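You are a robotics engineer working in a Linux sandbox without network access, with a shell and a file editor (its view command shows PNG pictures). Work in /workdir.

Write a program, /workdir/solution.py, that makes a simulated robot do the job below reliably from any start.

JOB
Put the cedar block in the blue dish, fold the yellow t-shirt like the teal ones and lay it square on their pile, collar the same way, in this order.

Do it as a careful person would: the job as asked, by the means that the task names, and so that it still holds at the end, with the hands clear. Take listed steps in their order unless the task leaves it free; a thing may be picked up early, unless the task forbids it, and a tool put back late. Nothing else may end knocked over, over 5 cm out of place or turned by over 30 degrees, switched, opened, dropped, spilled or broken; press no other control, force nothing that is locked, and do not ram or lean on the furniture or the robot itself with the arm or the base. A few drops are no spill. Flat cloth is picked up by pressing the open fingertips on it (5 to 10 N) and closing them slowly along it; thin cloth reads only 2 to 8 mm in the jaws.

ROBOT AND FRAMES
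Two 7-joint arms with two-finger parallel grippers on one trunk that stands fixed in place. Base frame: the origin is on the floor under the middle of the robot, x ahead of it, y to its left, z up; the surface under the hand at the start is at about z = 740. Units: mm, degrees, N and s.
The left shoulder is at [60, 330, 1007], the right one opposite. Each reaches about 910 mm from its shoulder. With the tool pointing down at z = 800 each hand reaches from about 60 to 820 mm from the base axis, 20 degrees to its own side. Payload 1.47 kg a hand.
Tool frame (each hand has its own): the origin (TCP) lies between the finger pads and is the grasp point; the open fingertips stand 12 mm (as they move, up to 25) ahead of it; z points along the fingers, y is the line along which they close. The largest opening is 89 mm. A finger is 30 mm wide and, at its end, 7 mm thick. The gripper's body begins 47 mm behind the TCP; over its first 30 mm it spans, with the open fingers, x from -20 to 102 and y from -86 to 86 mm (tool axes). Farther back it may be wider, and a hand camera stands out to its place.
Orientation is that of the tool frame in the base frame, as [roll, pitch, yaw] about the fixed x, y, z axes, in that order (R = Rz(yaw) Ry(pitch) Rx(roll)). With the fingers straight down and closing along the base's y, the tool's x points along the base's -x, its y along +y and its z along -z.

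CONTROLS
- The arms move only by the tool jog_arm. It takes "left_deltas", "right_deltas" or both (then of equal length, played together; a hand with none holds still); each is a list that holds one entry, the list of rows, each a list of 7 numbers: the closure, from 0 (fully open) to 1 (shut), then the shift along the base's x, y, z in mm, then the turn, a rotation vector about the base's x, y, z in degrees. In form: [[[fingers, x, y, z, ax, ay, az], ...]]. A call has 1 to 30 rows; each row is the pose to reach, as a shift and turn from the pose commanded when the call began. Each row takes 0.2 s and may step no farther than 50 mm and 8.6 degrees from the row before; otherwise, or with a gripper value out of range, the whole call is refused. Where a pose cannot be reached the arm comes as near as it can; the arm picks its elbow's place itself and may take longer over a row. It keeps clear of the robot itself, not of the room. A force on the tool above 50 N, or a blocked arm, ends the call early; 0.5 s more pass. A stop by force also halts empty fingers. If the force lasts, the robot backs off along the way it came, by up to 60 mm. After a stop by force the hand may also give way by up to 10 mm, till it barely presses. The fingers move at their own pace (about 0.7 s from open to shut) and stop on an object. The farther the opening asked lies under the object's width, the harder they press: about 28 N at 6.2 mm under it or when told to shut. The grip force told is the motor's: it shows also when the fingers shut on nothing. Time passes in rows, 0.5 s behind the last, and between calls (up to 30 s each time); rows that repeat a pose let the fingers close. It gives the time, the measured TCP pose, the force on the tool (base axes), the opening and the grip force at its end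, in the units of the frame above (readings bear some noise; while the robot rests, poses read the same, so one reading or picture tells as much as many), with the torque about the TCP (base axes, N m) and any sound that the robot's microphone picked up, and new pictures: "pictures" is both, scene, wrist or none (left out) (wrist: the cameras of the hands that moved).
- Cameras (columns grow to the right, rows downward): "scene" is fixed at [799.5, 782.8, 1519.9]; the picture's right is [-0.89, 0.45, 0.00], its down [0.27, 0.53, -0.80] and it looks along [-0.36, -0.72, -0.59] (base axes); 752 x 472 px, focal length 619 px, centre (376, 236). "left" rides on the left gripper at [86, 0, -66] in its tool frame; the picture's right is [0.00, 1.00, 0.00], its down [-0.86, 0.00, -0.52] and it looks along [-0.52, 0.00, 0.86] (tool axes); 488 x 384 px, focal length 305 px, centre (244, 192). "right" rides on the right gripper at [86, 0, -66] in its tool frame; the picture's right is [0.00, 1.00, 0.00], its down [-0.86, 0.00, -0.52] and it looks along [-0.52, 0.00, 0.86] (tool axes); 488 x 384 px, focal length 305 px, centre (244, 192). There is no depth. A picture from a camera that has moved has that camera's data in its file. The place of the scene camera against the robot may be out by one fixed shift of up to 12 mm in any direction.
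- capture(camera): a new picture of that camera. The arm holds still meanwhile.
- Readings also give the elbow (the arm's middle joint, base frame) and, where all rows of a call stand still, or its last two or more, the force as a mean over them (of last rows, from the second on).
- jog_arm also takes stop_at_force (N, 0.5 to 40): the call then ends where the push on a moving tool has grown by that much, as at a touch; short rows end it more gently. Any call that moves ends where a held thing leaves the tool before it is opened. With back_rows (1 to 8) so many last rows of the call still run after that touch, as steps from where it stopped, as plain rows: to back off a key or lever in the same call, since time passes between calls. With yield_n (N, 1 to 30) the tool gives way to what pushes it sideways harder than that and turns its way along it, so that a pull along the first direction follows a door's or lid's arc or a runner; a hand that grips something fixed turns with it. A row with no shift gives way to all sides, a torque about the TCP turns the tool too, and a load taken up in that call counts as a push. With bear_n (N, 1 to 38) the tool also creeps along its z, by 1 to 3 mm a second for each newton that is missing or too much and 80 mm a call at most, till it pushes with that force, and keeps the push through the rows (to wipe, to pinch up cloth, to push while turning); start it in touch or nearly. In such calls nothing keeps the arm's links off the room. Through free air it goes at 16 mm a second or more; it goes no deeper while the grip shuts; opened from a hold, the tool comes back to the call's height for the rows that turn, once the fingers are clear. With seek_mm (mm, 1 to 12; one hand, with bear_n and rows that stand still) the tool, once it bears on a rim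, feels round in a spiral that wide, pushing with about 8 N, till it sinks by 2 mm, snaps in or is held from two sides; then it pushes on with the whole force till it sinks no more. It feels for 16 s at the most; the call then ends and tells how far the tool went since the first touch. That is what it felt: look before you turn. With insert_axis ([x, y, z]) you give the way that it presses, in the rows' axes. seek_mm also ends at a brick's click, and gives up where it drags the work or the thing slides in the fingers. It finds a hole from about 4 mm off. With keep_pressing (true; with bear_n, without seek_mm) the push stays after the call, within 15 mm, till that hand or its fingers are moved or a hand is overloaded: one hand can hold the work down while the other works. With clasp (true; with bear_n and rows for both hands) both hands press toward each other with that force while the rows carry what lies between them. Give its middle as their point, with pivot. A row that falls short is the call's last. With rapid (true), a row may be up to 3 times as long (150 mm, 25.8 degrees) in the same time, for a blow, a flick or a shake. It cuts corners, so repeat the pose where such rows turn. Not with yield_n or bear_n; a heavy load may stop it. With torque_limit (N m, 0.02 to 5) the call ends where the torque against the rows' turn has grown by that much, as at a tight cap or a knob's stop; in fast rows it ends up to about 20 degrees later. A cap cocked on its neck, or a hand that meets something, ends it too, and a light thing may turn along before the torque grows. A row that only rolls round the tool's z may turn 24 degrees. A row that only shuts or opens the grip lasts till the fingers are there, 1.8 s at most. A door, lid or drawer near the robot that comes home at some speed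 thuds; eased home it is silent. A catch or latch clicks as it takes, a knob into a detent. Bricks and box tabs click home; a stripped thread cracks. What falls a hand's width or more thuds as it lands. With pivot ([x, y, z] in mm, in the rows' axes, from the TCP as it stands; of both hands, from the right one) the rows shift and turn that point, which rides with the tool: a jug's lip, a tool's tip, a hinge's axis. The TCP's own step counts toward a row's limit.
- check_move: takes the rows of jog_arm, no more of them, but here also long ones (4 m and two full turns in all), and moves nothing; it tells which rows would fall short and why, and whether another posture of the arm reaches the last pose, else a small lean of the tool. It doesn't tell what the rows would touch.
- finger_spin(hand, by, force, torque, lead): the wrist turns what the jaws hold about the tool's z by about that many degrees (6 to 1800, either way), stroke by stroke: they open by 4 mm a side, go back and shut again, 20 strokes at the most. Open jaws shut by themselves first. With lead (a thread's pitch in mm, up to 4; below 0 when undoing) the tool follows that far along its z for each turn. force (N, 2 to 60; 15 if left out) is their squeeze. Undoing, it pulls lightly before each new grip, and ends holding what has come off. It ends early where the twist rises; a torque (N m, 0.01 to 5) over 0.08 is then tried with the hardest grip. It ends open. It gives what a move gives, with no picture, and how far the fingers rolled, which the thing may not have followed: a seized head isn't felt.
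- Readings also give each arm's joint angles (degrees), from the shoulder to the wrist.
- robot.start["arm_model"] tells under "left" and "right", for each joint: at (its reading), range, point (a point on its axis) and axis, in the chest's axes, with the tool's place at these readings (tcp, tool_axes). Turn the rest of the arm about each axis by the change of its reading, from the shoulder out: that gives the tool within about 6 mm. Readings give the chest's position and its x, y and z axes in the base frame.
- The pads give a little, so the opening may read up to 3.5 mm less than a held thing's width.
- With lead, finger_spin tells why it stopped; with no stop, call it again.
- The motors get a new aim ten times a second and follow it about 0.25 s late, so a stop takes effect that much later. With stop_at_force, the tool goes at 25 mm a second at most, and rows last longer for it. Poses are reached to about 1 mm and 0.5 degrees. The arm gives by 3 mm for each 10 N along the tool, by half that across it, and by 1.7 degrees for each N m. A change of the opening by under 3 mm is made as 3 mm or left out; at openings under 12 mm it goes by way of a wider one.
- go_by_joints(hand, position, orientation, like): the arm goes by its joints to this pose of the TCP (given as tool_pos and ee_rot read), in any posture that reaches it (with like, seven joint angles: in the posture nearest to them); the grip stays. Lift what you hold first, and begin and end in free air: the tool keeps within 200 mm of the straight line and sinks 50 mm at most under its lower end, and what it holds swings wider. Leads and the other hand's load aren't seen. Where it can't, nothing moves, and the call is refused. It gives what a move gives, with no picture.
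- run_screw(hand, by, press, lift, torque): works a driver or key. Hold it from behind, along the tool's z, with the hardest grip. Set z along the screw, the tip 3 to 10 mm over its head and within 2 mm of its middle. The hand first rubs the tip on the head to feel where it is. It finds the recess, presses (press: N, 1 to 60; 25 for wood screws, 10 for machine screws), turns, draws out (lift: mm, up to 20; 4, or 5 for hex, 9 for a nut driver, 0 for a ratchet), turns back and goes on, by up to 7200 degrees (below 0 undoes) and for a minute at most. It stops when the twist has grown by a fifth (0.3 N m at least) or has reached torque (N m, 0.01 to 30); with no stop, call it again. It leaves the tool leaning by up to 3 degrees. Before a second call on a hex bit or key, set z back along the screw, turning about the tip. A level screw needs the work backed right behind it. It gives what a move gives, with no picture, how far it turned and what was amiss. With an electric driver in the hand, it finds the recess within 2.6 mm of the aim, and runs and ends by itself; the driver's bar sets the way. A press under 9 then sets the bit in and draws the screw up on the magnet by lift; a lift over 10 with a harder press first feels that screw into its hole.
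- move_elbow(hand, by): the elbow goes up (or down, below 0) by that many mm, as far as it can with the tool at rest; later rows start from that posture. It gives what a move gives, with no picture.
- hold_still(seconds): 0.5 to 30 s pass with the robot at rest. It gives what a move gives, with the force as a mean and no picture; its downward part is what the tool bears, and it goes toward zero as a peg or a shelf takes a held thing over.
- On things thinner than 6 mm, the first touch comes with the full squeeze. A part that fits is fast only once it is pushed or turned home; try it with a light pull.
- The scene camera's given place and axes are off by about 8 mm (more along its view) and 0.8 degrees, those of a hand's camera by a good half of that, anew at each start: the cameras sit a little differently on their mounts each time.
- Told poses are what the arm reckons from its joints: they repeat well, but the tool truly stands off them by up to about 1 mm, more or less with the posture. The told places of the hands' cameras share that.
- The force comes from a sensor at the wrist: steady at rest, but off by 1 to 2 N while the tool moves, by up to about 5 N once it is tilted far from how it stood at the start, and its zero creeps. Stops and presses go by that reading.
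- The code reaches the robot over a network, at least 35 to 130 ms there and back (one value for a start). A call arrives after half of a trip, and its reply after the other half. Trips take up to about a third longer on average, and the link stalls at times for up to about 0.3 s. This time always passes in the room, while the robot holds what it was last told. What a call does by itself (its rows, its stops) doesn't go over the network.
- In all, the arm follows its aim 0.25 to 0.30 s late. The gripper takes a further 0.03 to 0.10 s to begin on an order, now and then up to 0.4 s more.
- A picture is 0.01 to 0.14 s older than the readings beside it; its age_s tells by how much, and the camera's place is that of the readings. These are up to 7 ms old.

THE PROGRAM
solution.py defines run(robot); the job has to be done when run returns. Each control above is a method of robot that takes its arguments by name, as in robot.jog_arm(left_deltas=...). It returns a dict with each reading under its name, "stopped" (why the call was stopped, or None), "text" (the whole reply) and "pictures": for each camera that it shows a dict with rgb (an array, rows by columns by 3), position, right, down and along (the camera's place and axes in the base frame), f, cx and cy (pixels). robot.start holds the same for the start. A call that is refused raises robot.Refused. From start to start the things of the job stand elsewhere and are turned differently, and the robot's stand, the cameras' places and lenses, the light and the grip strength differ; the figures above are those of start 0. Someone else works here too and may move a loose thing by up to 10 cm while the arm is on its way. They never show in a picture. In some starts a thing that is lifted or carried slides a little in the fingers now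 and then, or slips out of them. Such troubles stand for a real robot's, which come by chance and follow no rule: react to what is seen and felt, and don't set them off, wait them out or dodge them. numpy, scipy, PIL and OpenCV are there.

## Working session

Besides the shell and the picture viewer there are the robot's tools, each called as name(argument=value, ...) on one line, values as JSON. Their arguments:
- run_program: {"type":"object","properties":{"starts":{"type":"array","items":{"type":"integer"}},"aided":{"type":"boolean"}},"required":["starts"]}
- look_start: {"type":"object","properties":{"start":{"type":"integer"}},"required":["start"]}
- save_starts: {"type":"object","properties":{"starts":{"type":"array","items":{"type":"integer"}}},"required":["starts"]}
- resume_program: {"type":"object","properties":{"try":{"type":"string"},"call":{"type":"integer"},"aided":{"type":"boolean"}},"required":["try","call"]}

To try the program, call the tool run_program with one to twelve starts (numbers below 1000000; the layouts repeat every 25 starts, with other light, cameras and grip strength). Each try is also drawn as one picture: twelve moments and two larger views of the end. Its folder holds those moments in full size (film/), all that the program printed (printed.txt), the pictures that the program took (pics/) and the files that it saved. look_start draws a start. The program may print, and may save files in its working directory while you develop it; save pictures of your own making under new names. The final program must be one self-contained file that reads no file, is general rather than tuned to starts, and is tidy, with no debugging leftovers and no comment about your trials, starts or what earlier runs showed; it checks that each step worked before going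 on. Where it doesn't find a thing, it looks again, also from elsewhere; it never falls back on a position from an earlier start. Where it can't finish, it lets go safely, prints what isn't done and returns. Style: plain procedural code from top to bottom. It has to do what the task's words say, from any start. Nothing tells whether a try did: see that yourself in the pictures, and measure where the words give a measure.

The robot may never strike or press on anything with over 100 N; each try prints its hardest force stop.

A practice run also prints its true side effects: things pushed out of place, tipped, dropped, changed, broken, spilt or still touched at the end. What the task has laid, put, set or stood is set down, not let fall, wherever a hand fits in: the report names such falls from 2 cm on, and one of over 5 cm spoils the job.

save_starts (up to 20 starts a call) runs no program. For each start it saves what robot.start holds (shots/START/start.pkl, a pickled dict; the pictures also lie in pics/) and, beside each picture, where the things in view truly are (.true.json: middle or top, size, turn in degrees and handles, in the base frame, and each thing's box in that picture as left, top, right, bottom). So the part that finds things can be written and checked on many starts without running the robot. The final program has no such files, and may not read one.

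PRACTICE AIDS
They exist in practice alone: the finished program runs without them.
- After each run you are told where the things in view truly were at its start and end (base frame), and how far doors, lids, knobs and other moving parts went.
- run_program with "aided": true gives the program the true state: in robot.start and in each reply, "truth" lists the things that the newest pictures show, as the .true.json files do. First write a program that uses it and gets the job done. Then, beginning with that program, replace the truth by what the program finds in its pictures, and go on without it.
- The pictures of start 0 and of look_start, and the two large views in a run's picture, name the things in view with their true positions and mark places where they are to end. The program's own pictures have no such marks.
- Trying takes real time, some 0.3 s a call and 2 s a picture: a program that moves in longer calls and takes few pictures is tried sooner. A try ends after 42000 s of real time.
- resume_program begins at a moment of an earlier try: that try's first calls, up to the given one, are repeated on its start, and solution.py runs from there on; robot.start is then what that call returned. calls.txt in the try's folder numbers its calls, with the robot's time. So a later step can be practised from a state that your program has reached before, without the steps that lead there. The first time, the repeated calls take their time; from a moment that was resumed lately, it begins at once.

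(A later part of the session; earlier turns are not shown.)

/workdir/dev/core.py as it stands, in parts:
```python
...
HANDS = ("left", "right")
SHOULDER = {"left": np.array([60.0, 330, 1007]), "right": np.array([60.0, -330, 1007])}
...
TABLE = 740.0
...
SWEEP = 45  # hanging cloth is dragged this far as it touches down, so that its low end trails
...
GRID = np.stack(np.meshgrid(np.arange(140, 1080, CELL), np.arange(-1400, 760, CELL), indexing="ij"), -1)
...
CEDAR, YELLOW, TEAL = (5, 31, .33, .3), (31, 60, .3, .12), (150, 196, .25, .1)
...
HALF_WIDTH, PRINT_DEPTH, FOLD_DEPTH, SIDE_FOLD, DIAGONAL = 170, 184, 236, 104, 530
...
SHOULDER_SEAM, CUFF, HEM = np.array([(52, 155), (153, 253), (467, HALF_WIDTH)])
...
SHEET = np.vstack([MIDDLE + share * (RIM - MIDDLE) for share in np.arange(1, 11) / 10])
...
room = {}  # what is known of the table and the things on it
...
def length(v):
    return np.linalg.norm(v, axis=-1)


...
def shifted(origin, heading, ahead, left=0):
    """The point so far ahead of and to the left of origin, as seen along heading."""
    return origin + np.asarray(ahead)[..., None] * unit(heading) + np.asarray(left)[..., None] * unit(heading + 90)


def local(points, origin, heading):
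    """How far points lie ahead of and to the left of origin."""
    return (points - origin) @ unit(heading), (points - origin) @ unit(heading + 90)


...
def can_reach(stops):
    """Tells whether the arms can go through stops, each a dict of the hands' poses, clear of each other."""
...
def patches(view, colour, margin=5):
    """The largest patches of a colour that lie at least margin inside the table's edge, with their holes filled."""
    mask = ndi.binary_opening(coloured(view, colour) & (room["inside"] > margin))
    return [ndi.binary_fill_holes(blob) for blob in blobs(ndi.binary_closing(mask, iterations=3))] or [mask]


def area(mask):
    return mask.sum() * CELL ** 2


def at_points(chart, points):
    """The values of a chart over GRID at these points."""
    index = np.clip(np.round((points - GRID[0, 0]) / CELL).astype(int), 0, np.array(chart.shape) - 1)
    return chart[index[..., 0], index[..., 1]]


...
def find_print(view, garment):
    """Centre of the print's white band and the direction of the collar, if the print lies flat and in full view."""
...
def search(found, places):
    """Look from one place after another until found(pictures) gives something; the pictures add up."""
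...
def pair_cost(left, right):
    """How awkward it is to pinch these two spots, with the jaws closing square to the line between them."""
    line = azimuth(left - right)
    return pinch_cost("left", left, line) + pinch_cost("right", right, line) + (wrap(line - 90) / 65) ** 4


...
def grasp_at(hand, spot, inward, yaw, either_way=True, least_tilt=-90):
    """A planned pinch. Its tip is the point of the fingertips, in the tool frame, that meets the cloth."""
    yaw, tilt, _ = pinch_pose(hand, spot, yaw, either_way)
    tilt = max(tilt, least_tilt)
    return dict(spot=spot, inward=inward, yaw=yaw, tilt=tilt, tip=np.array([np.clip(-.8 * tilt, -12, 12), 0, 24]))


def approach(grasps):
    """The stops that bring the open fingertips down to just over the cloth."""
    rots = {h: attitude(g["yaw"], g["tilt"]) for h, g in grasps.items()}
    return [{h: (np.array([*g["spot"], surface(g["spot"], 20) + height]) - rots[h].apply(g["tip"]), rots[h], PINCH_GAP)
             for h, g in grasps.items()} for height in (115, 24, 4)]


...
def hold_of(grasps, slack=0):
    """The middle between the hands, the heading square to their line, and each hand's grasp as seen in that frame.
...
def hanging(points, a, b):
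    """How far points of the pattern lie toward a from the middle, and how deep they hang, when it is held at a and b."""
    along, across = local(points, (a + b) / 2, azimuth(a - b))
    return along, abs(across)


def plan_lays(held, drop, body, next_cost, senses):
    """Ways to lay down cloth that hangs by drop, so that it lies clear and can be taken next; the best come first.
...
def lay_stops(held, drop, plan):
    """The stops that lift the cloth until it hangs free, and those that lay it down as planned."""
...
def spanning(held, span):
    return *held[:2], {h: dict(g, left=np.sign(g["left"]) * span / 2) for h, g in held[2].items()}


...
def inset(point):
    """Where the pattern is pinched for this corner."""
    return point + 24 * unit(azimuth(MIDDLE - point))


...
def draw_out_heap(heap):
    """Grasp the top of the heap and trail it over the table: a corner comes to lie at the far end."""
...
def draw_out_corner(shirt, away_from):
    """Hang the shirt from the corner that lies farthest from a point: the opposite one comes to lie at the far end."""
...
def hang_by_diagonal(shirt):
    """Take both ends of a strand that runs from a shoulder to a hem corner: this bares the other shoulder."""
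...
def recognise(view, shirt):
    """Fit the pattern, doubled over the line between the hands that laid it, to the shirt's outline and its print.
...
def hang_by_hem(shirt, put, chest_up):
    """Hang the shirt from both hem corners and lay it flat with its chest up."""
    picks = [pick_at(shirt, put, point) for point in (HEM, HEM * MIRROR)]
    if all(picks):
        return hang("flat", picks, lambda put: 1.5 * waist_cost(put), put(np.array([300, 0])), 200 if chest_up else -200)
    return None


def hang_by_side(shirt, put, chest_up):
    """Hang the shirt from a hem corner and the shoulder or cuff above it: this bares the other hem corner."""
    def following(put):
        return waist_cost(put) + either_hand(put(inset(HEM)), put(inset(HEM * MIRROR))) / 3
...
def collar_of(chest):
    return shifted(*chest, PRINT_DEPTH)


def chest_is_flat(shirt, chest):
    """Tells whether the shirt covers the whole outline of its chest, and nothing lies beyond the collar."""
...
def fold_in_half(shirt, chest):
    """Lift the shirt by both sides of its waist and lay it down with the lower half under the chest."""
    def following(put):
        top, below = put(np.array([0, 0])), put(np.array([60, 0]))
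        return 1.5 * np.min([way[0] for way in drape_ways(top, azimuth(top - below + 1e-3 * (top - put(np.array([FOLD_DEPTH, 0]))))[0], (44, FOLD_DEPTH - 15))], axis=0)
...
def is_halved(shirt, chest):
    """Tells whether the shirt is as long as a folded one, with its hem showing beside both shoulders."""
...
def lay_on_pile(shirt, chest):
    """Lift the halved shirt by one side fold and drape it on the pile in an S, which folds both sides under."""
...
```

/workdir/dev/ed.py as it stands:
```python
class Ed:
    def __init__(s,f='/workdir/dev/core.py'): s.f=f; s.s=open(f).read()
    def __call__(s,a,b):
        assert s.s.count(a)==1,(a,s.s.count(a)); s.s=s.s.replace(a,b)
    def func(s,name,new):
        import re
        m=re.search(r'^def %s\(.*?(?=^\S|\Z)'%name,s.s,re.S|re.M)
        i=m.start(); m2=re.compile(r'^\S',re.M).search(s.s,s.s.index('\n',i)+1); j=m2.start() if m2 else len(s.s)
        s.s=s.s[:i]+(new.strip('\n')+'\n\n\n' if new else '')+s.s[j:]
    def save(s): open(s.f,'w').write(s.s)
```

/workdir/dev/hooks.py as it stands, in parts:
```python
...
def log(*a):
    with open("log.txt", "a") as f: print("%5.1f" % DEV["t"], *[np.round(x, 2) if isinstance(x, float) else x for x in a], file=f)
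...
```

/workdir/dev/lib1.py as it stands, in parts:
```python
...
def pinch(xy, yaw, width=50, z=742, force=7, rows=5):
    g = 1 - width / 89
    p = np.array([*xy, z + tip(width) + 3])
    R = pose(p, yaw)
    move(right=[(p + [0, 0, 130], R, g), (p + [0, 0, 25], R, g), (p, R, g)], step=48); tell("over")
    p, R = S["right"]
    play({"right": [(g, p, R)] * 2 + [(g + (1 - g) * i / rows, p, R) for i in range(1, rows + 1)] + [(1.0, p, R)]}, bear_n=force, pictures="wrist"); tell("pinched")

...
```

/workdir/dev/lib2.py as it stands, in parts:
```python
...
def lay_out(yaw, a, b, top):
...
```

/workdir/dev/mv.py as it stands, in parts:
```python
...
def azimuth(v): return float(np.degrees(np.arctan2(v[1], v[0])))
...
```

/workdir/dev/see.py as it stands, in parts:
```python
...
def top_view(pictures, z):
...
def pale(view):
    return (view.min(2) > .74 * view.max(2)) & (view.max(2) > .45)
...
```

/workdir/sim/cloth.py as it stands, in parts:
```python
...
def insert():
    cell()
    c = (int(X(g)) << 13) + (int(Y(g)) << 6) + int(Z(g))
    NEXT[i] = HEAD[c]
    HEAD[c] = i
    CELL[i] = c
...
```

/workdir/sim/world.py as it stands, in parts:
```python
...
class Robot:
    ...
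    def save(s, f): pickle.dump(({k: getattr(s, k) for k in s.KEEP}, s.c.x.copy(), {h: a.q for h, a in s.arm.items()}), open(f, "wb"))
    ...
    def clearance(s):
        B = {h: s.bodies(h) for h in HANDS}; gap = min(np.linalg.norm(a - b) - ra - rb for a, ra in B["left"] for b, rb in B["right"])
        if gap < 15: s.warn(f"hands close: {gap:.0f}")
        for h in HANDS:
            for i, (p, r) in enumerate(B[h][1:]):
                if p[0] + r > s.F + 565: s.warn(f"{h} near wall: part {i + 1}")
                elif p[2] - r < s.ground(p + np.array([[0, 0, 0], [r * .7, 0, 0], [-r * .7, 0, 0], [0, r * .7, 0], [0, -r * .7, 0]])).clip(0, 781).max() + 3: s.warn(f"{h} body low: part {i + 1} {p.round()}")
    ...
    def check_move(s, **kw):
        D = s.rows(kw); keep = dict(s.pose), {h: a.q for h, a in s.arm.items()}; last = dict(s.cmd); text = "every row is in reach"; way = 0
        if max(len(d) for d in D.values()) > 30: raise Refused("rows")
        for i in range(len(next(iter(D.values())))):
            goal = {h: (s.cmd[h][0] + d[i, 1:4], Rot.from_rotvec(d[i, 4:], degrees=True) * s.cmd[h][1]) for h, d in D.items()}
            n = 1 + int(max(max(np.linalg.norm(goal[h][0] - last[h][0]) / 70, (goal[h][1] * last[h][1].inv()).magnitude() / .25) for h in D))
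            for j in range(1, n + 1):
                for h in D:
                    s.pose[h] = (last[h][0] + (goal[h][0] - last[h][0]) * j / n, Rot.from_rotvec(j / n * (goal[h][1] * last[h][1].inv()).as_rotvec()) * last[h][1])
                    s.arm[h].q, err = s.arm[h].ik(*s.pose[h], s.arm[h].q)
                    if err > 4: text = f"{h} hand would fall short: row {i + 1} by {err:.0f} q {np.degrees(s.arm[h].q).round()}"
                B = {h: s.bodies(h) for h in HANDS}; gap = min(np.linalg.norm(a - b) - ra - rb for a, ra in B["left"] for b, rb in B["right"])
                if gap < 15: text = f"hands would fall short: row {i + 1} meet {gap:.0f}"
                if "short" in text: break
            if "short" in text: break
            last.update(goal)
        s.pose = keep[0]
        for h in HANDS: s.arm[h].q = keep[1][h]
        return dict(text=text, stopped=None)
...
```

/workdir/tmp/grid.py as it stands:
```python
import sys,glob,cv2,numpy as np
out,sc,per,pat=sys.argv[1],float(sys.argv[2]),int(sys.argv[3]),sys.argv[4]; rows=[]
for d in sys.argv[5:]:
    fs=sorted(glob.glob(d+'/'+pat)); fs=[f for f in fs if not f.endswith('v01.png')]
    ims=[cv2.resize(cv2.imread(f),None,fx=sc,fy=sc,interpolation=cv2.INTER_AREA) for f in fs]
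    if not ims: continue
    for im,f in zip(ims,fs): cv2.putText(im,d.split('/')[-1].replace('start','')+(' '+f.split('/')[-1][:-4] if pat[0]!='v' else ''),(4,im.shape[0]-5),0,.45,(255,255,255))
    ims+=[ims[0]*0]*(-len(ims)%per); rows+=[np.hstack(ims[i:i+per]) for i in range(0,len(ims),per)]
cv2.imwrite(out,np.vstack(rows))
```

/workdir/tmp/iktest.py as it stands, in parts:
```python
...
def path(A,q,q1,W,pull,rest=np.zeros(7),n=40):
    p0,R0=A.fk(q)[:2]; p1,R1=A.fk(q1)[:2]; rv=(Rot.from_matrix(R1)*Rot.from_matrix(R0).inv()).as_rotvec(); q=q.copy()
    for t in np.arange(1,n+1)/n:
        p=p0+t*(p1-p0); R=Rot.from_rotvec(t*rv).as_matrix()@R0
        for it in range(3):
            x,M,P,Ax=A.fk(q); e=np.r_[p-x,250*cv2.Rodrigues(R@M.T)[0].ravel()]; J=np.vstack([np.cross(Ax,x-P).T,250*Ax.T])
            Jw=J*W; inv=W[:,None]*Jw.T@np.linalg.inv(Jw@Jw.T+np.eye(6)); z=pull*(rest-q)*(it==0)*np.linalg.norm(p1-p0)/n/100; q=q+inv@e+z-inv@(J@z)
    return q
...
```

```bash
cd /workdir; cat tmp/B.txt | cut -c1-400; ls tmp/B; python3 tmp/grid.py tmp/o.png 0.5 10 'v*.png' tmp/B/*
```

```text
0 t 58 active 20 real 19 3 ['flat', 'halved', 'piled']  ['on pile [-122. -112.  102.  113.] [-107. -101.  113.  124.] [-67.   1.]'] ('TRUE', [-124, 119, -108, 123, 773, 811], [102, 1], [-65, -1]) ['hands close']
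1 t 60 active 20 real 21 3 ['flat', 'halved', 'piled']  ['on pile [-117. -109.  109.  118.] [-112. -104.  112.  119.] [-66.  -1.]'] ('TRUE', [-115, 119, -111, 116, 778, 807], [105, 4], [-62, -2]) ['hands close']
2 t 57 active 20 real 21 3 ['flat', 'halved', 'piled']  ['on pile [-115. -109.  109.  117.] [-108. -101.  109.  118.] [-66.  -6.]'] ('TRUE', [-115, 117, -106, 117, 777, 805], [104, -2], [-63, -6]) ['hands close']
3 t 58 active 20 real 21 3 ['flat', 'halved', 'piled']  ['on pile [-115. -108.  110.  120.] [-115. -107.  106.  112.] [-64.  -8.]'] ('TRUE', [-116, 117, -114, 111, 781, 808], [104, -2], [-63, -8]) ['hands close']
The shirt does not lie folded on the pile.
4 t 75 active 38 real 27 3 ['flat', 'strand', 'diagonal']  [] ('TRUE', [-313, -40, -126, 311, 738, 779], [-134, -111], [-172, 50]) []
5 t 58 active 20 real 20 3 ['flat', 'halved', 'piled']  ['on pile [-118. -111.  106.  122.] [-113. -105.  107.  114.] [-68.  -4.]'] ('TRUE', [-117, 122, -111, 114, 777, 813], [104, -7], [-64, -4]) ['hands close']
6 t 58 active 20 real 21 3 ['flat', 'halved', 'piled']  ['on pile [-115. -107.  109.  119.] [-106. -100.  112.  120.] [-65.  -2.]'] ('TRUE', [-119, 115, -104, 120, 775, 806], [102, 3], [-65, -2]) ['hands close']
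The shirt does not lie folded on the pile.
7 t 76 active 32 real 27 3 ['flat', 'strand', 'diagonal']  [] ('TRUE', [-407, -144, -241, 232, 741, 765], [-342, -199], [-337, -36]) []
8 t 60 active 20 real 22 3 ['flat', 'halved', 'piled']  ['on pile [-114. -107.  110.  118.] [-116. -106.  107.  115.] [-64.  -7.]'] ('TRUE', [-116, 117, -112, 122, 775, 805], [104, 1], [-63, -4]) ['hands close']
9 t 60 active 26 real 25 3 ['flat', 'halved', 'piled']  ['on pile [-121. -112.  107.  117.] [-111. -103.  110.  116.] [-69.  -3.]'] ('TRUE', [-119, 116, -110, 117, 778, 808], [102, 2], [-65, -3]) ['hands close']
10 t 58 active 20 real 22 3 ['flat', 'halved', 'piled']  ['on pile [-117. -110.  111.  120.] [-108. -102.  110.  119.] [-67.  -5.]'] ('TRUE', [-116, 116, -106, 120, 776, 805], [103, 0], [-64, -4]) ['hands close']
11 t 58 active 27 real 23 3 ['flat', 'halved', 'piled']  ['on pile [-147. -130.   98.  111.] [-128. -112.  107.  120.] [-59. -10.]'] ('TRUE', [-149, 117, -130, 120, 741, 823], [103, 3], [-58, -8]) ['hands close']
The shirt does not lie folded on the pile.
12 t 74 active 36 real 29 3 ['flat', 'strand', 'diagonal']  [] ('TRUE', [-342, 26, -359, 35, 566, 798], [-72, -137], [-141, -155]) ['hands close']
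13 t 58 active 20 real 22 3 ['flat', 'halved', 'piled']  ['on pile [-120. -113.  105.  113.] [-111. -103.  111.  118.] [-70.  -6.]'] ('TRUE', [-119, 113, -110, 119, 776, 808], [100, 0], [-67, -5]) ['hands close']
14 t 58 active 20 real 22 3 ['flat', 'halved', 'piled']  ['on pile [-118. -111.  105.  116.] [-108.  -99.  109.  118.] [-68.  -2.]'] ('TRUE', [-119, 115, -108, 119, 778, 806], [101, 5], [-66, -1]) ['hands close']
15 t 59 active 29 real 26 3 ['flat', 'halved', 'piled']  ['on pile [-124. -114.   77.   82.] [-105.  -96.  103.  115.] None'] ('TRUE', [-125, 84, -106, 115, 782, 828], [68, -6], [-75, 5]) ['hands close']
The shirt does not lie folded on the pile.
16 t 75 active 35 real 29 3 ['flat', 'strand', 'diagonal']  [] ('TRUE', [-347, 23, -237, 107, 741, 814], [-220, -201], [-132, -120]) ['hands close']
17 t 58 active 25 real 25 3 ['flat', 'halved', 'piled']  ['on pile [-121. -113.  103.  112.] [-112. -106.  109.  119.] [-70.  -5.]'] ('TRUE', [-123, 110, -111, 121, 777, 805], [95, -4], [-72, -4]) ['hands close']
18 t 58 active 20 real 20 3 ['flat', 'halved', 'piled']  ['on pile [-128. -117.   99.  112.] [-110. -100.  114.  122.] [-68.   3.]'] ('TRUE', [-127, 115, -108, 124, 774, 806], [102, -2], [-65, 2]) ['hands close']
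19 t 58 active 20 real 20 3 ['flat', 'halved', 'piled']  ['on pile [-111. -105.  115.  124.] [-111. -104.  110.  118.] [-63.  -0.]'] ('TRUE', [-111, 122, -110, 117, 777, 805], [108, 0], [-59, 0]) ['hands close']
20 t 58 active 20 real 19 3 ['flat', 'halved', 'piled']  ['on pile [-116. -110.  106.  116.] [-108. -102.  112.  120.] [-67.  -1.]'] ('TRUE', [-119, 113, -107, 121, 774, 806], [101, 2], [-67, 0]) ['hands close']
21 t 58 active 26 real 22 3 ['flat', 'halved', 'piled']  ['on pile [-114. -107.  111.  120.] [-109. -102.  109.  118.] [-65.  -5.]'] ('TRUE', [-115, 118, -108, 119, 778, 805], [105, 0], [-62, -5]) ['hands close']
22 t 59 active 20 real 20 3 ['flat', 'halved', 'piled']  ['on pile [-123. -113.  108.  121.] [-113. -106.  108.  116.] [-69.  -1.]'] ('TRUE', [-122, 119, -113, 115, 777, 805], [99, -8], [-67, -1]) ['hands close']
23 t 60 active 26 real 21 3 ['flat', 'halved', 'piled']  ['on pile [-121. -113.  104.  113.] [-114. -107.  107.  115.] [-71.  -7.]'] ('TRUE', [-121, 112, -115, 115, 778, 805], [98, -8], [-70, -7]) ['hands close']
24 t 58 active 20 real 20 3 ['flat', 'halved', 'piled']  ['on pile [-114. -108.  111.  119.] [-112. -102.  109.  118.] [-64.  -6.]'] ('TRUE', [-114, 119, -111, 119, 776, 805], [106, 0], [-61, -4]) ['hands close']
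0_0
10_0
11_0
12_0
13_0
14_0
15_0
16_0
17_0
18_0
19_0
1_0
20_0
21_0
22_0
23_0
24_0
2_0
3_0
4_0
5_0
6_0
7_0
8_0
9_0
```

```bash
cd /workdir; sed -i 's/if gap < 15: text = /if gap < -6: text = /; s/if gap < 15: s.warn/if gap < -6: s.warn/' sim/world.py
cat > tmp/e.py <<'EOF'
import sys; sys.path.insert(0,'/workdir/dev')
from ed import Ed
e=Ed()
e('''    clutter = (np.clip(15 - room["free"], 0, 60) + 6 * np.maximum(0, 20 - room["from_pile"]) + 2 * np.maximum(0, 15 - room["inside"])
               + 10 * np.maximum(0, 130 - length(GRID - room["dish"])))''',
'''    clutter = (np.clip(15 - room["free"], 0, 60) + 6 * np.maximum(0, 20 - room["from_pile"]) + 10 * np.maximum(0, 130 - length(GRID - room["dish"]))
               + np.maximum(0, 15 - room["inside"]) * np.where(GRID[..., 0] < room["front"] + 50, .8, 2))''')
e('(drop - run) / 8 +','(drop - run) / 3 +')
e('''                fits.append(((drawn & seen).sum() / (drawn | seen).sum() - np.clip(astray - 40, 0, 150) / 1000, a, b, sunk))''',
'''                at_hem = sum(length(abs(point) - inset(HEM)) < 5 for point in (a, b))
                fits.append(((drawn & seen).sum() / (drawn | seen).sum() - np.clip(astray - 40, 0, 150) / 1000 + .03 * at_hem, a, b, sunk))''')
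e.func('next_step','''
def next_step(steps, shots, view, shirt):
    """Do the most advanced step that the shirt's state allows, and tell which one it was."""
    last, step = steps[-1], None
    if last == "heap":
        return draw_out_heap(patches(top_view(shots, TABLE + 50), YELLOW)[0])
    if last == "strand":
        return hang_by_diagonal(shirt) or draw_out_corner(shirt, room["let_go_at"]["right"])
    chest = find_print(view, shirt)
    smooth = chest and chest_is_flat(shirt, chest)
    if smooth and last == "halved":
        if is_halved(shirt, chest):
            step = lay_on_pile(shirt, chest) or (steps[-2] != "halved" and fold_in_half(shirt, chest))
    elif smooth and body_is_flat(shirt, chest):
        step = fold_in_half(shirt, chest)
    if not step and last in ("diagonal", "side", "flat", "halved") and "diagonal" in steps[-6:]:
        score, put = recognise(view, shirt)
        chest_up = area(pale(view, .28) & ndi.binary_erosion(shirt, iterations=6)) > 2000
        if score > .68:
            step = last != "diagonal" and steps[-2:] != ["flat"] * 2 and hang_by_hem(shirt, put, chest_up != (last == "halved"))
            step = step or (smooth and last != "halved" and fold_in_half(shirt, chest)) or hang_by_side(shirt, put, chest_up)
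    return step or draw_out_corner(shirt, GRID[shirt].mean(0))
''')
e('''def reach_of(''','''def body_is_flat(shirt, chest):
    """Tells whether both sides of the shirt run straight from the armpits to the hem or the table's edge."""
    collar, heading = collar_of(chest), chest[1]
    errors = [reach_of(shirt, shifted(collar, heading, -depth), heading + 90 * side, 10) - HALF_WIDTH
              for side in (1, -1) for depth in range(250, 440, 45)
              if at_points(room["inside"], shifted(collar, heading, -depth, side * HALF_WIDTH)) > 10]
    log("body", np.round(errors)) #D
    return len(errors) > 3 and max(np.abs(errors)) < 16


def reach_of(''')
e('MOST_STEPS = 10','MOST_STEPS = 14')
e.save()
EOF
python3 tmp/e.py; cd sim; (timeout 560 python3 go.py C 0 1 2 3 > ../tmp/C1.txt 2>&1 &); timeout 560 python3 go.py C 5 6 8 9 > ../tmp/C2.txt 2>&1; sleep 15; cat ../tmp/C1.txt ../tmp/C2.txt | cut -c1-420
```

```text
The shirt does not lie folded on the pile.
0 t 358 active 188 real 161 14 ['heap', 'strand', 'strand', 'diagonal', 'side', 'flat', 'strand', 'diagonal', 'strand', 'diagonal', 'side', 'strand', 'diagonal', 'strand']  [] ('TRUE', [-280, -113, -382, 5, 741, 786], [-135, -265], [-157, -265]) []
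1 t 352 active 157 real 127 15 packet  ['on pile [-124. -117.   97.  107.] [-117. -110.  107.  114.] [-73.   1.]'] ('TRUE', [-123, 109, -118, 113, 778, 809], [96, -1], [-70, 0]) ['hands close']
The shirt does not lie folded on the pile.
2 t 330 active 172 real 130 14 ['heap', 'strand', 'strand', 'diagonal', 'side', 'side', 'flat', 'halved', 'strand', 'diagonal', 'side', 'side', 'flat', 'side']  [] ('TRUE', [-498, -19, -514, -11, 690, 773], [-192, -32], [-259, -185]) []
5 t 216 active 83 real 84 8 packet  ['on pile [-124. -116.  101.  112.] [-118. -110.  105.  111.] [-70.   2.]'] ('TRUE', [-125, 116, -120, 110, 776, 805], [100, -2], [-67, 1]) ['hands close', 'right near wall']
The shirt does not lie folded on the pile.
6 t 344 active 175 real 141 14 ['heap', 'strand', 'strand', 'diagonal', 'side', 'side', 'flat', 'halved', 'strand', 'diagonal', 'side', 'side', 'side', 'side']  [] ('TRUE', [-159, 209, -595, -136, 741, 769], [98, -573], [85, -417]) []
8 t 265 active 125 real 97 11 packet  ['on pile [-123. -115.  104.  109.] [-117. -109.  111.  118.] [-71.  -3.]'] ('TRUE', [-120, 113, -117, 119, 776, 814], [100, 2], [-68, -4]) ['hands close', 'right near wall']
The shirt does not lie folded on the pile.
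9 t 342 active 176 real 131 14 ['heap', 'strand', 'strand', 'diagonal', 'side', 'side', 'flat', 'flat', 'side', 'flat', 'strand', 'diagonal', 'strand', 'diagonal']  [] ('TRUE', [-107, 292, -569, -177, 741, 782], [279, -366], [183, -351]) []
```

```bash
cd /workdir; python3 tmp/grid.py tmp/o.png 0.72 7 'v*.png' tmp/C/0_0 tmp/C/2_0 tmp/C/6_0
```

```text
(no output)
```

View /workdir/tmp/o.png

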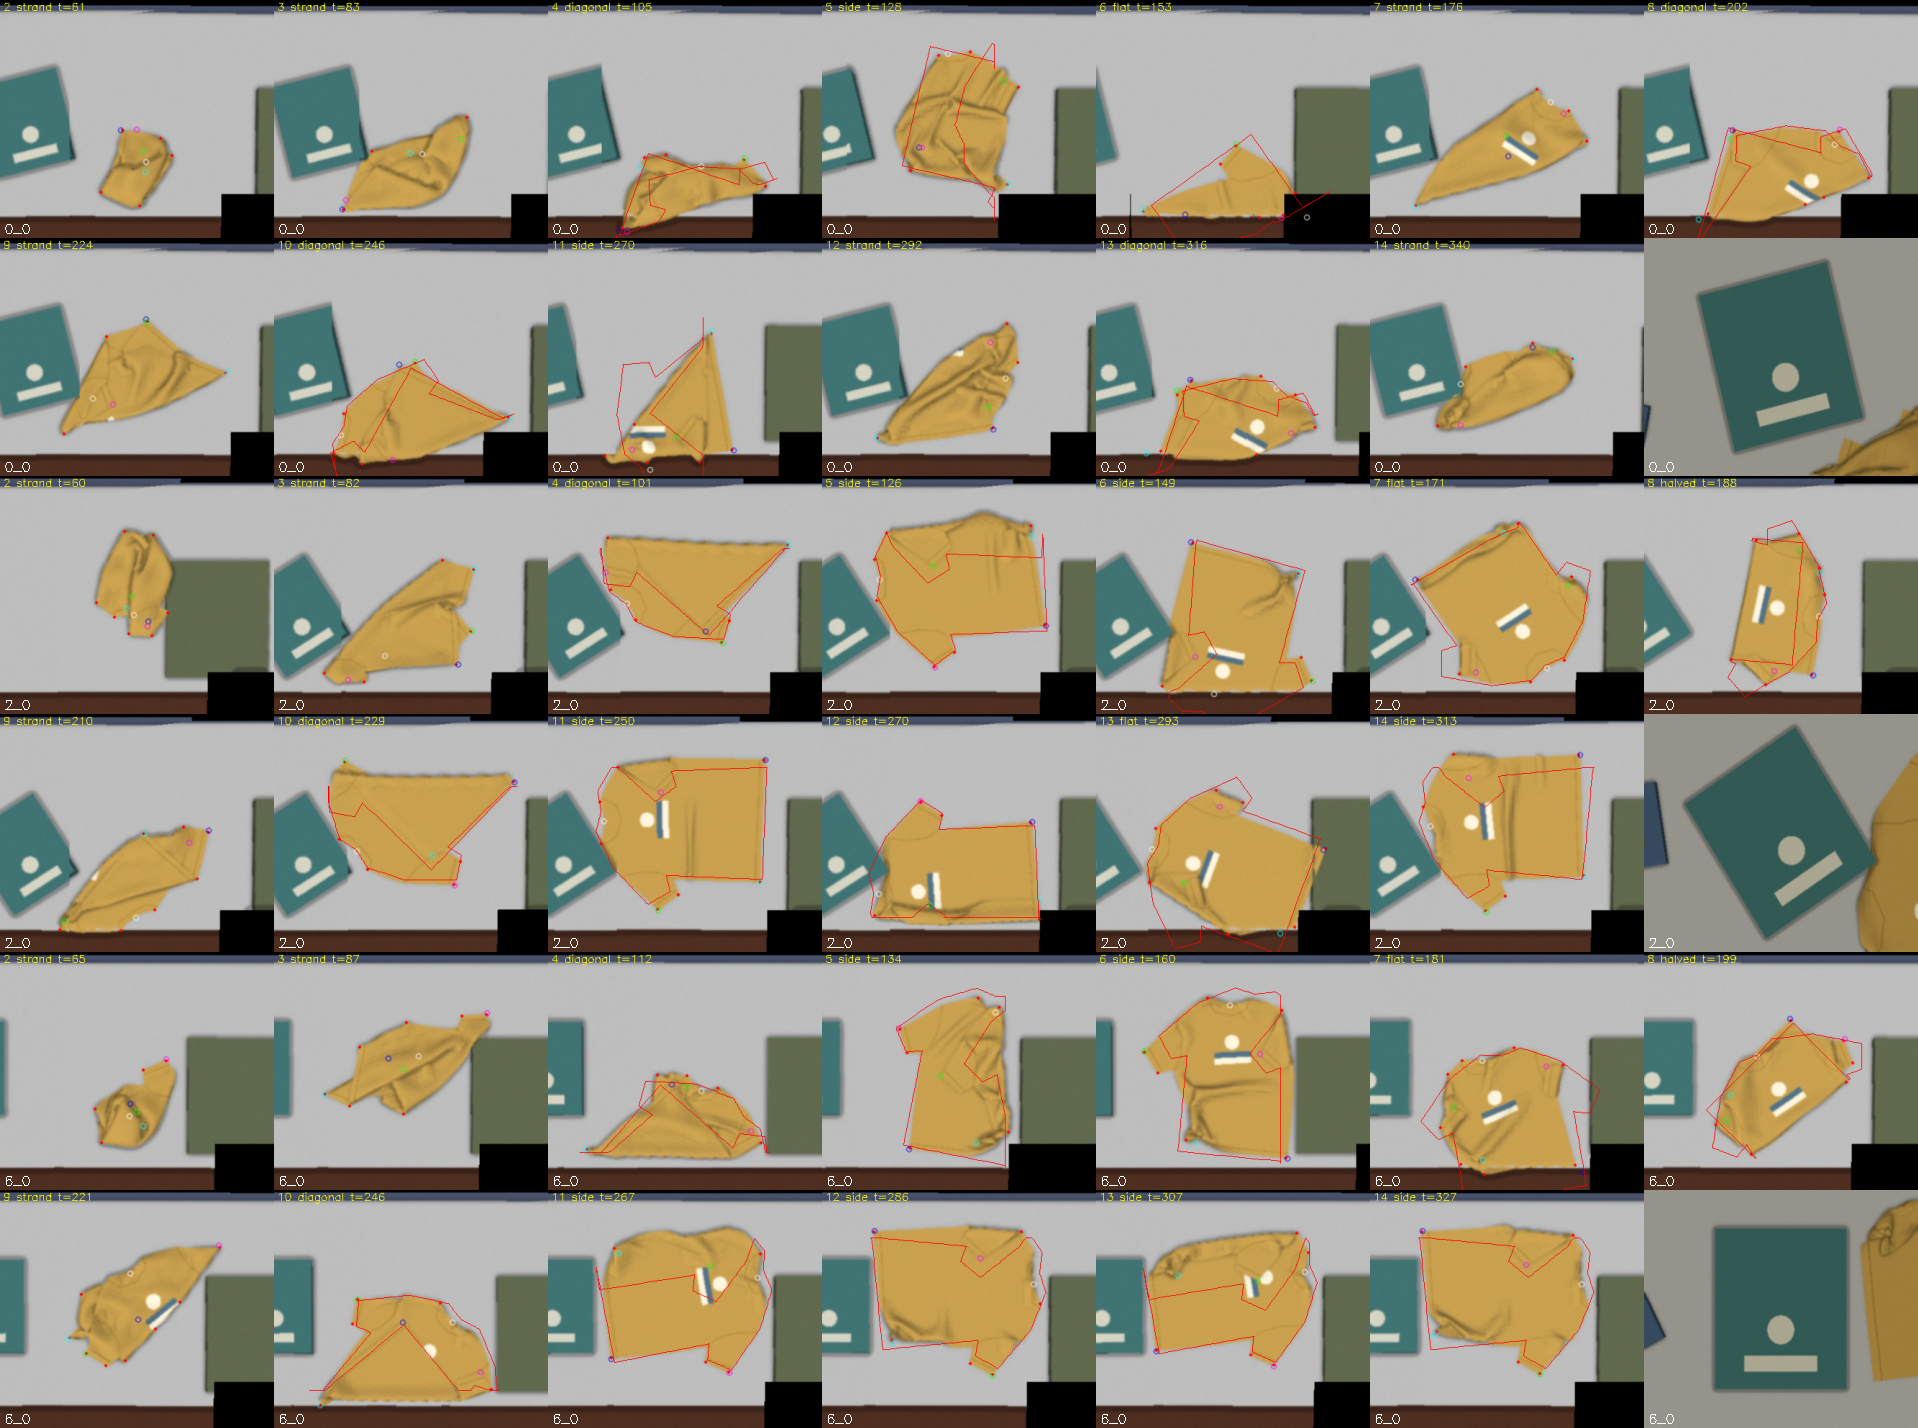

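```bash
cd /workdir; f(){ grep -v '      |' tmp/C/$1/log.txt | awk "/===== $2 /,/===== $3 /" | cut -c1-210 | sed 's/np.float64//g; s/array//g'; }; f 6_0 10 13; echo; f 2_0 11 12
```

```text
246.9 ===== 10 ['heap', 'strand', 'strand', 'diagonal', 'side', 'side', 'flat', 'halved', 'strand', 'diagonal'] area 101048.0 [{'own_corners': [[553.0, -148.0, 745.0], [323.0, 82.0, 752.0], [617.0, -21.0, 742.0
246.9 fit 0.86 [448. 155.] [ 144. -212.] 50
246.9 pick [467 170] [362. 110.] [322.  80.]
246.9 pick [ 52 155] [ 627. -167.] [ 624. -166.]
246.9 pick [  52 -155] [ 429. -405.] [ 428. -388.]
246.9 side cost 32 held 49 drop 396 ((7.277235340372069), ([548.,  40.]), 90, 1, (396.15657164351273))
246.9 check 11 hands would fall short: row 10 meet -31
246.9 side cost 43 held 49 drop 396 ((18.773016214007367), ([ 524., -368.]), 80, -1, (396.15657164351273))
246.9 check 11 hands would fall short: row 6 meet -11
246.9 side cost 45 held 49 drop 396 ((20.495826690386647), ([ 356., -200.]), 10, -1, (396.15657164351273))
246.9 check 11 every row is in reach
246.9 pinch {'left': (([339.,  63.]), -44, (0.)), 'right': (([ 600., -167.]), -43, (0.))}
252.6 plan 20.5 [ 356. -200.] 10 -1 396.16
257.7 taut 348 402 403 False
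267.3 ===== 11 ['heap', 'strand', 'strand', 'diagonal', 'side', 'side', 'flat', 'halved', 'strand', 'diagonal', 'side'] area 142752.0 [{'own_corners': [[451.0, 45.0, 742.0], [744.0, 24.0, 742.0], [708.0, -229.0
267.3 print [ 652. -209.] -80.6 sun 49 -1 band [ 21. 102.] 1924 1176
267.3 chest [1. 1. 1.]
267.3 body [ -2.   2.  -1. -13. -56.  -2.  -2.  -5.  -7. -10.]
267.3 fit 0.85 [446. 102.] [48. 95.] 0
267.3 pick [ 467 -170] [440.  34.] [454.  44.]
267.3 waist [ 644. -158.] {1: (161.47114395745857), -1: (168.30771101569206)}
267.3 halved cost 48 held 99 drop 236 ((43.077674005483566), ([ 452., -128.]), -10, -1, (236.0))
267.3 check 13 hands would fall short: row 1 meet -30
267.3 halved cost 55 held 99 drop 236 ((50.354764686397495), ([ 404., -176.]), 10, -1, (236.0))
267.3 check 12 hands would fall short: row 1 meet -30
267.3 halved cost 60 held 99 drop 236 ((55.386028835353464), ([ 476., -104.]), -30, -1, (236.0))
267.3 check 14 hands would fall short: row 1 meet -30
267.3 halved cost 73 held 99 drop 236 ((68.80977048751213), ([ 356., -200.]), 30, -1, (236.0))
267.3 check 12 hands would fall short: row 1 meet -30
267.3 halved cost 92 held 99 drop 236 ((87.55862979308785), ([ 476., -320.]), 50, -1, (236.0))
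267.3 check 11 hands would fall short: row 1 meet -30
267.3 halved cost 125 held 99 drop 236 ((120.13364748636596), ([ 572., -248.]), 90, -1, (236.0))
267.3 check 10 hands would fall short: row 1 meet -30
267.3 halved cost 128 held 99 drop 236 ((124.04867534012394), ([ 476., -224.]), 70, -1, (236.0))
267.3 check 10 hands would fall short: row 1 meet -30
267.3 halved cost 145 held 99 drop 236 ((140.51986827987238), ([ 452., -128.]), -50, -1, (236.0))
267.3 check 14 hands would fall short: row 1 meet -30
267.3 pick [ 467 -170] [440.  34.] [454.  44.]
267.3 pick [  52 -155] [ 534. -371.] [ 536. -366.]
267.3 side cost 8 held 11 drop 396 ((7.9000784628540055), ([548.,  40.]), 90, 1, (396.15657164351273))
267.3 check 12 hands would fall short: row 11 meet -6
267.3 side cost 34 held 11 drop 396 ((33.23534018888882), ([ 548., -344.]), 90, -1, (396.15657164351273))
267.3 check 12 hands would fall short: row 7 meet -6
267.3 side cost 35 held 11 drop 396 ((34.21473210345779), ([ 380., -128.]), 0, -1, (396.15657164351273))
267.3 check 10 every row is in reach
267.3 pinch {'left': (([473.,  29.]), -81, (0.)), 'right': (([ 546., -344.]), -72, (0.))}
273.0 plan 34.21 [ 380. -128.] 0 -1 396.16
277.0 taut 380 405 405 False
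286.7 ===== 12 ['heap', 'strand', 'strand', 'diagonal', 'side', 'side', 'flat', 'halved', 'strand', 'diagonal', 'side', 'side'] area 142288.0 [{'own_corners': [[807.0, 79.0, 742.0], [494.0, 27.0, 755.0], [405.0
286.7 fit 0.88 [448. 155.] [ 59. 118.] 25
286.7 pick [467 170] [786.  87.] [804.  80.]
286.7 pick [ 467 -170] [476.  55.] [502.  30.]
286.7 flat cost 18 held 100 drop 448 ((9.077877431441355), ([596.,  40.]), 70, 1, (448.10723115780877))
286.7 check 11 hands would fall short: row 1 meet -13
286.7 flat cost 22 held 100 drop 448 ((12.665651530953387), ([524.,  88.]), 90, 1, (448.10723115780877))
286.7 check 10 hands would fall short: row 1 meet -13
286.7 flat cost 24 held 100 drop 448 ((14.647287523008137), ([ 692., -152.]), 10, 1, (448.10723115780877))
286.7 check 13 hands would fall short: row 1 meet -13
286.7 flat cost 26 held 100 drop 448 ((16.80813025584522), ([620.,  -8.]), 50, 1, (448.10723115780877))
286.7 check 11 hands would fall short: row 1 meet -13
286.7 flat cost 33 held -80 drop 448 ((29.635986321340315), ([ 380., -152.]), 0, -1, (380.89114648413744))
286.7 check 12 hands would fall short: row 1 meet -9
286.7 flat cost 34 held 100 drop 448 ((24.585088513433213), ([ 692., -176.]), -10, 1, (448.10723115780877))
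286.7 check 13 hands would fall short: row 1 meet -13
286.7 flat cost 37 held -80 drop 448 ((34.11360954812515), ([548., 160.]), -100, -1, (448.10723115780877))
286.7 check 10 hands would fall short: row 1 meet -9
286.7 flat cost 39 held -80 drop 448 ((35.803184939240026), ([356.,  88.]), -50, -1, (448.10723115780877))
286.7 check 10 hands would fall short: row 1 meet -9
286.7 pick [467 170] [786.  87.] [804.  80.]
286.7 pick [ 52 155] [ 763. -327.] [ 778. -346.]
286.7 pick [ 467 -170] [476.  55.] [502.  30.]
286.7 pick [  52 -155] [ 530. -357.] [ 532. -354.]
286.7 side cost 8 held 4 drop 396 ((7.269029951782046), ([ 524., -368.]), 80, -1, (396.15657164351273))
286.7 check 12 hands would fall short: row 7 meet -11
286.7 side cost 9 held 4 drop 396 ((8.461692481769207), ([ 356., -200.]), 10, -1, (396.15657164351273))
286.7 check 10 every row is in reach
286.7 pinch {'left': (([521.,  15.]), -84, (0.)), 'right': (([ 545., -334.]), -80, (0.))}
292.5 plan 8.46 [ 356. -200.] 10 -1 396.16
297.3 taut 350 402 403 False
307.1 ===== 13 ['heap', 'strand', 'strand', 'diagonal', 'side', 'side', 'flat', 'halved', 'strand', 'diagonal', 'side', 'side', 'side'] area 128484.0 [{'own_corners': [[473.0, 57.0, 742.0], [682.0, -3.0, 745.0]

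250.4 ===== 11 ['heap', 'strand', 'strand', 'diagonal', 'side', 'side', 'flat', 'halved', 'strand', 'diagonal', 'side'] area 151796.0 [{'own_corners': [[832.0, -377.0, 742.0], [494.0, -365.0, 742.0], [415.0, -8
250.4 print [666. -99.] 92.4 sun 50 -2 band [ 21. 103.] 1996 1208
250.4 chest [1. 1. 1.]
250.4 body [ -1.   3.   7.   9.  13.  -2.  -4.  -6.  -8. -12.]
250.4 waist [ 668. -151.] {1: (168.79569163824692), -1: (168.17387412973352)}
250.4 halved cost 7 held 92 drop 236 ((3.744548622230867), ([692., -80.]), 40, 1, (236.0))
250.4 check 11 hands would fall short: row 1 meet -24
250.4 halved cost 10 held 92 drop 236 ((5.776939142119154), ([ 668., -128.]), 60, 1, (236.0))
250.4 check 11 hands would fall short: row 1 meet -24
250.4 halved cost 10 held 92 drop 236 ((5.852156936479017), ([ 668., -128.]), 20, 1, (236.0))
250.4 check 12 hands would fall short: row 1 meet -24
250.4 halved cost 15 held 92 drop 236 ((10.776407599813776), ([644., -56.]), 80, 1, (236.0))
250.4 check 10 hands would fall short: row 1 meet -24
250.4 halved cost 18 held 92 drop 236 ((13.84321737300196), ([ 620., -200.]), 0, 1, (236.0))
250.4 check 13 hands would fall short: row 1 meet -24
250.4 halved cost 19 held 92 drop 236 ((15.524402838570907), ([572.,  40.]), 100, 1, (236.0))
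250.4 check 10 hands would fall short: row 1 meet -24
250.4 halved cost 36 held 92 drop 236 ((32.28014752949967), ([ 620., -248.]), -20, 1, (236.0))
250.4 check 13 hands would fall short: row 1 meet -24
250.4 halved cost 58 held 92 drop 236 ((54.36936472131266), ([ 596., -320.]), -40, 1, (236.0))
250.4 check 14 hands would fall short: row 1 meet -24
250.4 fit 0.93 [ 71. 140.] [448. 155.] 25
250.4 pick [467 170] [ 810. -384.] [ 832. -376.]
250.4 pick [ 467 -170] [ 499. -371.] [ 494. -362.]
250.4 flat cost 23 held 88 drop 448 ((11.97125861551056), ([620.,  16.]), 70, 1, (448.10723115780877))
250.4 check 10 hands would fall short: row 1 meet -35
250.4 flat cost 24 held 88 drop 448 ((12.92024158760837), ([ 716., -152.]), 20, 1, (448.10723115780877))
250.4 check 12 hands would fall short: row 1 meet -35
250.4 flat cost 25 held 88 drop 448 ((13.35933717060765), ([668., -56.]), 50, 1, (448.10723115780877))
250.4 check 11 hands would fall short: row 1 meet -35
250.4 flat cost 28 held 88 drop 448 ((17.08944006845661), ([ 764., -152.]), 0, 1, (448.10723115780877))
250.4 check 12 hands would fall short: row 1 meet -35
250.4 flat cost 29 held 88 drop 448 ((17.21894031020566), ([548.,  64.]), 90, 1, (448.10723115780877))
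250.4 check 10 hands would fall short: row 1 meet -35
250.4 flat cost 49 held 88 drop 448 ((37.44251241356262), ([ 716., -224.]), -20, 1, (448.10723115780877))
250.4 check 13 hands would fall short: row 1 meet -35
250.4 flat cost 223 held 88 drop 448 ((211.75411075077176), ([ 404., -416.]), 50, -1, (448.10723115780877))
250.4 check 11 hands would fall short: row 1 meet -35
250.4 flat cost 227 held 88 drop 448 ((215.91776051727038), ([ 524., -416.]), 80, -1, (448.10723115780877))
250.4 check 10 hands would fall short: row 1 meet -35
250.4 waist [ 668. -151.] {1: (168.79569163824692), -1: (168.17387412973352)}
250.4 halved cost 7 held 92 drop 236 ((3.744548622230867), ([692., -80.]), 40, 1, (236.0))
250.4 check 11 hands would fall short: row 1 meet -24
250.4 halved cost 10 held 92 drop 236 ((5.776939142119154), ([ 668., -128.]), 60, 1, (236.0))
250.4 check 11 hands would fall short: row 1 meet -24
250.4 halved cost 10 held 92 drop 236 ((5.852156936479017), ([ 668., -128.]), 20, 1, (236.0))
250.4 check 12 hands would fall short: row 1 meet -24
250.4 halved cost 15 held 92 drop 236 ((10.776407599813776), ([644., -56.]), 80, 1, (236.0))
250.4 check 10 hands would fall short: row 1 meet -24
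250.4 halved cost 18 held 92 drop 236 ((13.84321737300196), ([ 620., -200.]), 0, 1, (236.0))
250.4 check 13 hands would fall short: row 1 meet -24
250.4 halved cost 19 held 92 drop 236 ((15.524402838570907), ([572.,  40.]), 100, 1, (236.0))
250.4 check 10 hands would fall short: row 1 meet -24
250.4 halved cost 36 held 92 drop 236 ((32.28014752949967), ([ 620., -248.]), -20, 1, (236.0))
250.4 check 13 hands would fall short: row 1 meet -24
250.4 halved cost 58 held 92 drop 236 ((54.36936472131266), ([ 596., -320.]), -40, 1, (236.0))
250.4 check 14 hands would fall short: row 1 meet -24
250.4 pick [467 170] [ 810. -384.] [ 832. -376.]
250.4 pick [ 52 155] [810.  31.] [812.  30.]
250.4 pick [ 467 -170] [ 499. -371.] [ 494. -362.]
250.4 pick [  52 -155] [531.  44.] [532.  40.]
250.4 side cost 40 held -5 drop 396 ((33.671655867600535), ([ 740., -176.]), 0, 1, (336.73308589698576))
250.4 check 10 every row is in reach
250.4 pinch {'left': (([546.,  20.]), -97, (0.)), 'right': (([ 512., -346.]), 78, (0.))}
256.6 plan 33.67 [ 740. -176.] 0 1 336.73
261.0 taut 368 402 403 False
270.6 ===== 12 ['heap', 'strand', 'strand', 'diagonal', 'side', 'side', 'flat', 'halved', 'strand', 'diagonal', 'side', 'side'] area 119752.0 [{'own_corners': [[660.0, -361.0, 742.0], [442.0, -381.0, 745.0], [4
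```

```bash
cd /workdir; cat > tmp/e.py <<'EOF'
import sys; sys.path.insert(0,'/workdir/dev')
from ed import Ed
e=Ed()
e('''np.maximum(0, 15 - room["inside"]) * np.where(GRID[..., 0] < room["front"] + 50, .8, 2))''','''2 * np.maximum(0, 15 - room["inside"]))''')
e('''            for run in (drop, .85 * drop, .7 * drop):
                def spot(left, depth):
                    return shifted(ends, heading, -sense * min(drop - depth, run), left)
                cost = reluctance + (drop - run) / 3 +''','''            for run in (drop + SWEEP, drop, .8 * drop):
                def spot(left, depth):
                    return shifted(ends, heading, -sense * min(max(drop, run) - depth, run), left)
                cost = reluctance + (drop + SWEEP - run) ** 2 / 250 +''')
e('''start, finish = spot(g["left"], drop + SWEEP), spot(g["left"], 0)''','''start, finish = shifted(ends, heading, sense * SWEEP, g["left"]), spot(g["left"], 0)''')
e('''np.clip(45 - at_points(room["from_pile"], finish), 0, 45) / 2)''','''np.clip(45 - at_points(room["from_pile"], finish), 0, 45) / 2
                            + np.maximum(0, 25 - at_points(room["inside"], finish)) ** 2 / 40)''')
e('SWEEP = 45  # hanging cloth is dragged this far as it touches down, so that its low end trails','SWEEP = 40  # cloth is dragged this far as it touches down and again as it is laid, so that it ends up straight')
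e('lean = 16 * np.sign','lean = 24 * np.sign')
e.func('hang','''
def pinch_pair(left, right):
    """Pinches for two picks, with the jaws square to their line or else with each hand leaning to its own shoulder."""
    picks, line = dict(zip(HANDS, (left, right))), azimuth(left[0] - right[0])
    near = min(HANDS, key=lambda h: picks[h][0][0])
    for leaning in ([], [near], HANDS):
        grasps = {h: grasp_at(h, spot, inward, azimuth(spot - SHOULDER[h][:2]) - 20 * np.sign(SHOULDER[h][1]), False, 30) if h in leaning
                  else grasp_at(h, spot, inward, line) for h, (spot, inward, _) in picks.items()}
        if can_reach(approach(grasps)):
            return grasps
    return None


def hang(name, picks, following, lead=None, face=0, drop=None, stretch=25):
    """Lift the shirt at two picks, each (spot, inward azimuth, point of the pattern), and lay it down afresh.

    following costs the next pinches, given a function that puts points of the pattern on the table. The face that is
    uppermost toward lead stays so if face is positive and goes under if it is negative; its size tells how much that
    matters. Gives the step's name or "lost", or None if the arms can't do it.
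    """
    ways = []
    for left, right in (picks, picks[::-1]):
        awkward = pair_cost(left[0], right[0])
        grasps = awkward < 300 and pinch_pair(left, right)
        if not grasps:
            continue
        span = max(length(left[0] - right[0]), length(left[2] - right[2]) * (stretch > 0))
        held = spanning(hold_of(grasps), span)
        body = np.column_stack(hanging(SHEET, left[2], right[2]))
        depth = drop or body[:, 1].max()
        body = np.unique(np.round(body / 60), axis=0) * 60
        sense = 1 if lead is None else int(np.sign(local(lead, *held[:2])[0] * (face or 1)))
        plans = plan_lays(held, depth, body, lambda spot: following(lambda point: spot(*hanging(point, left[2], right[2]))),
                          {sense: 0, -sense: abs(face)})
        ways += [(awkward / 2 + plan[0], grasps, held, depth, plan, span) for plan in plans]
    tried = []
    for cost, grasps, held, depth, plan, span in sorted(ways, key=lambda way: way[0]):
        if cost > 500 or len(tried) == 12:
            break
        if any(other is grasps and sense == plan[3] and abs(heading - plan[2]) < 10 for other, heading, sense in tried):
            continue
        tried.append((grasps, *plan[2:4]))
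        log(name, "cost", round(cost), "held", round(held[1]), "drop", round(depth), plan) #D
        if can_reach(approach(grasps) + sum(lay_stops(held, depth, plan), [])):
            return name if pinch(grasps) and lay_out(grasps, depth, plan, (span + stretch) * (stretch > 0), 3 * (stretch == 0)) else "lost"
    return None
''')
e.save()
EOF
python3 tmp/e.py; cat > sim/sweep.sh <<'EOF'
#!/bin/bash
# sweep.sh TAG "opts" k...
T=$1; O=$2; shift 2; cd /workdir/sim; rm -f ../tmp/$T.txt
printf '%s\n' "$@" | OMP_NUM_THREADS=1 OPENBLAS_NUM_THREADS=1 xargs -P 2 -I{} sh -c "timeout 900 python3 go.py $T {} $O >> ../tmp/$T.txt 2>&1"
echo done >> ../tmp/$T.txt
EOF
chmod +x sim/sweep.sh; cat > tmp/sum.py <<'EOF'
import sys,glob,re,ast,os
tot=[]
for d in sorted(glob.glob('/workdir/tmp/%s/*_*'%sys.argv[1]),key=lambda d:[int(x) for x in d.split('/')[-1].split('_')]):
    L=open(d+'/log.txt').read().splitlines(); st=[l for l in L if '=====' in l and "['" in l]
    if not st: continue
    steps=ast.literal_eval(re.search(r"\['.*?'\]",st[-1]).group(0)); ok=[l for l in L if 'on pile' in l]
    print(d.split('/')[-1].ljust(5),len(steps),' '.join(dict(heap='',strand='s',diagonal='D',side='S',flat='H',halved='F',piled='P',lost='x')[s] for s in steps),'|',[o[14:] for o in ok], sorted({l.split('!! ')[1].split(':')[0] for l in L if '!!' in l}))
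EOF
timeout 575 sim/sweep.sh C "" 0 1 2 3 5 6 8 9; python3 tmp/sum.py C
```

```text
0_0   7  s s D S H F | ['[-129. -111.   98.  110.] [-114.  -97.  113.  121.] [-54.   1.]'] ['left body low']
1_0   14  x s s D S S s D s D S F s | [] ['right falls short']
2_0   14  s s s s s D S H S F s D S | [] []
3_0   14  s s D S s D S s D S H S H | [] []
5_0   7  s s D S H F | ['[-130. -120.   98.  111.] [-111. -103.  114.  120.] [-77.   8.]'] ['right near wall']
6_0   14  s s D s D S S S s s D S s | [] []
8_0   12  s s D S H H F s D S F | ['[-124. -117.   99.  109.] [-116. -108.  106.  111.] [-71.   2.]'] ['hands close']
9_0   9  s s D S S S H F | ['[-129. -120.  101.  106.] [-117. -109.  114.  121.] [-78.   3.]'] []
```

```bash
cd /workdir; python3 tmp/grid.py tmp/o.png 0.72 7 'v*.png' tmp/C/1_0 tmp/C/2_0 tmp/C/3_0
```

```text
(no output)
```

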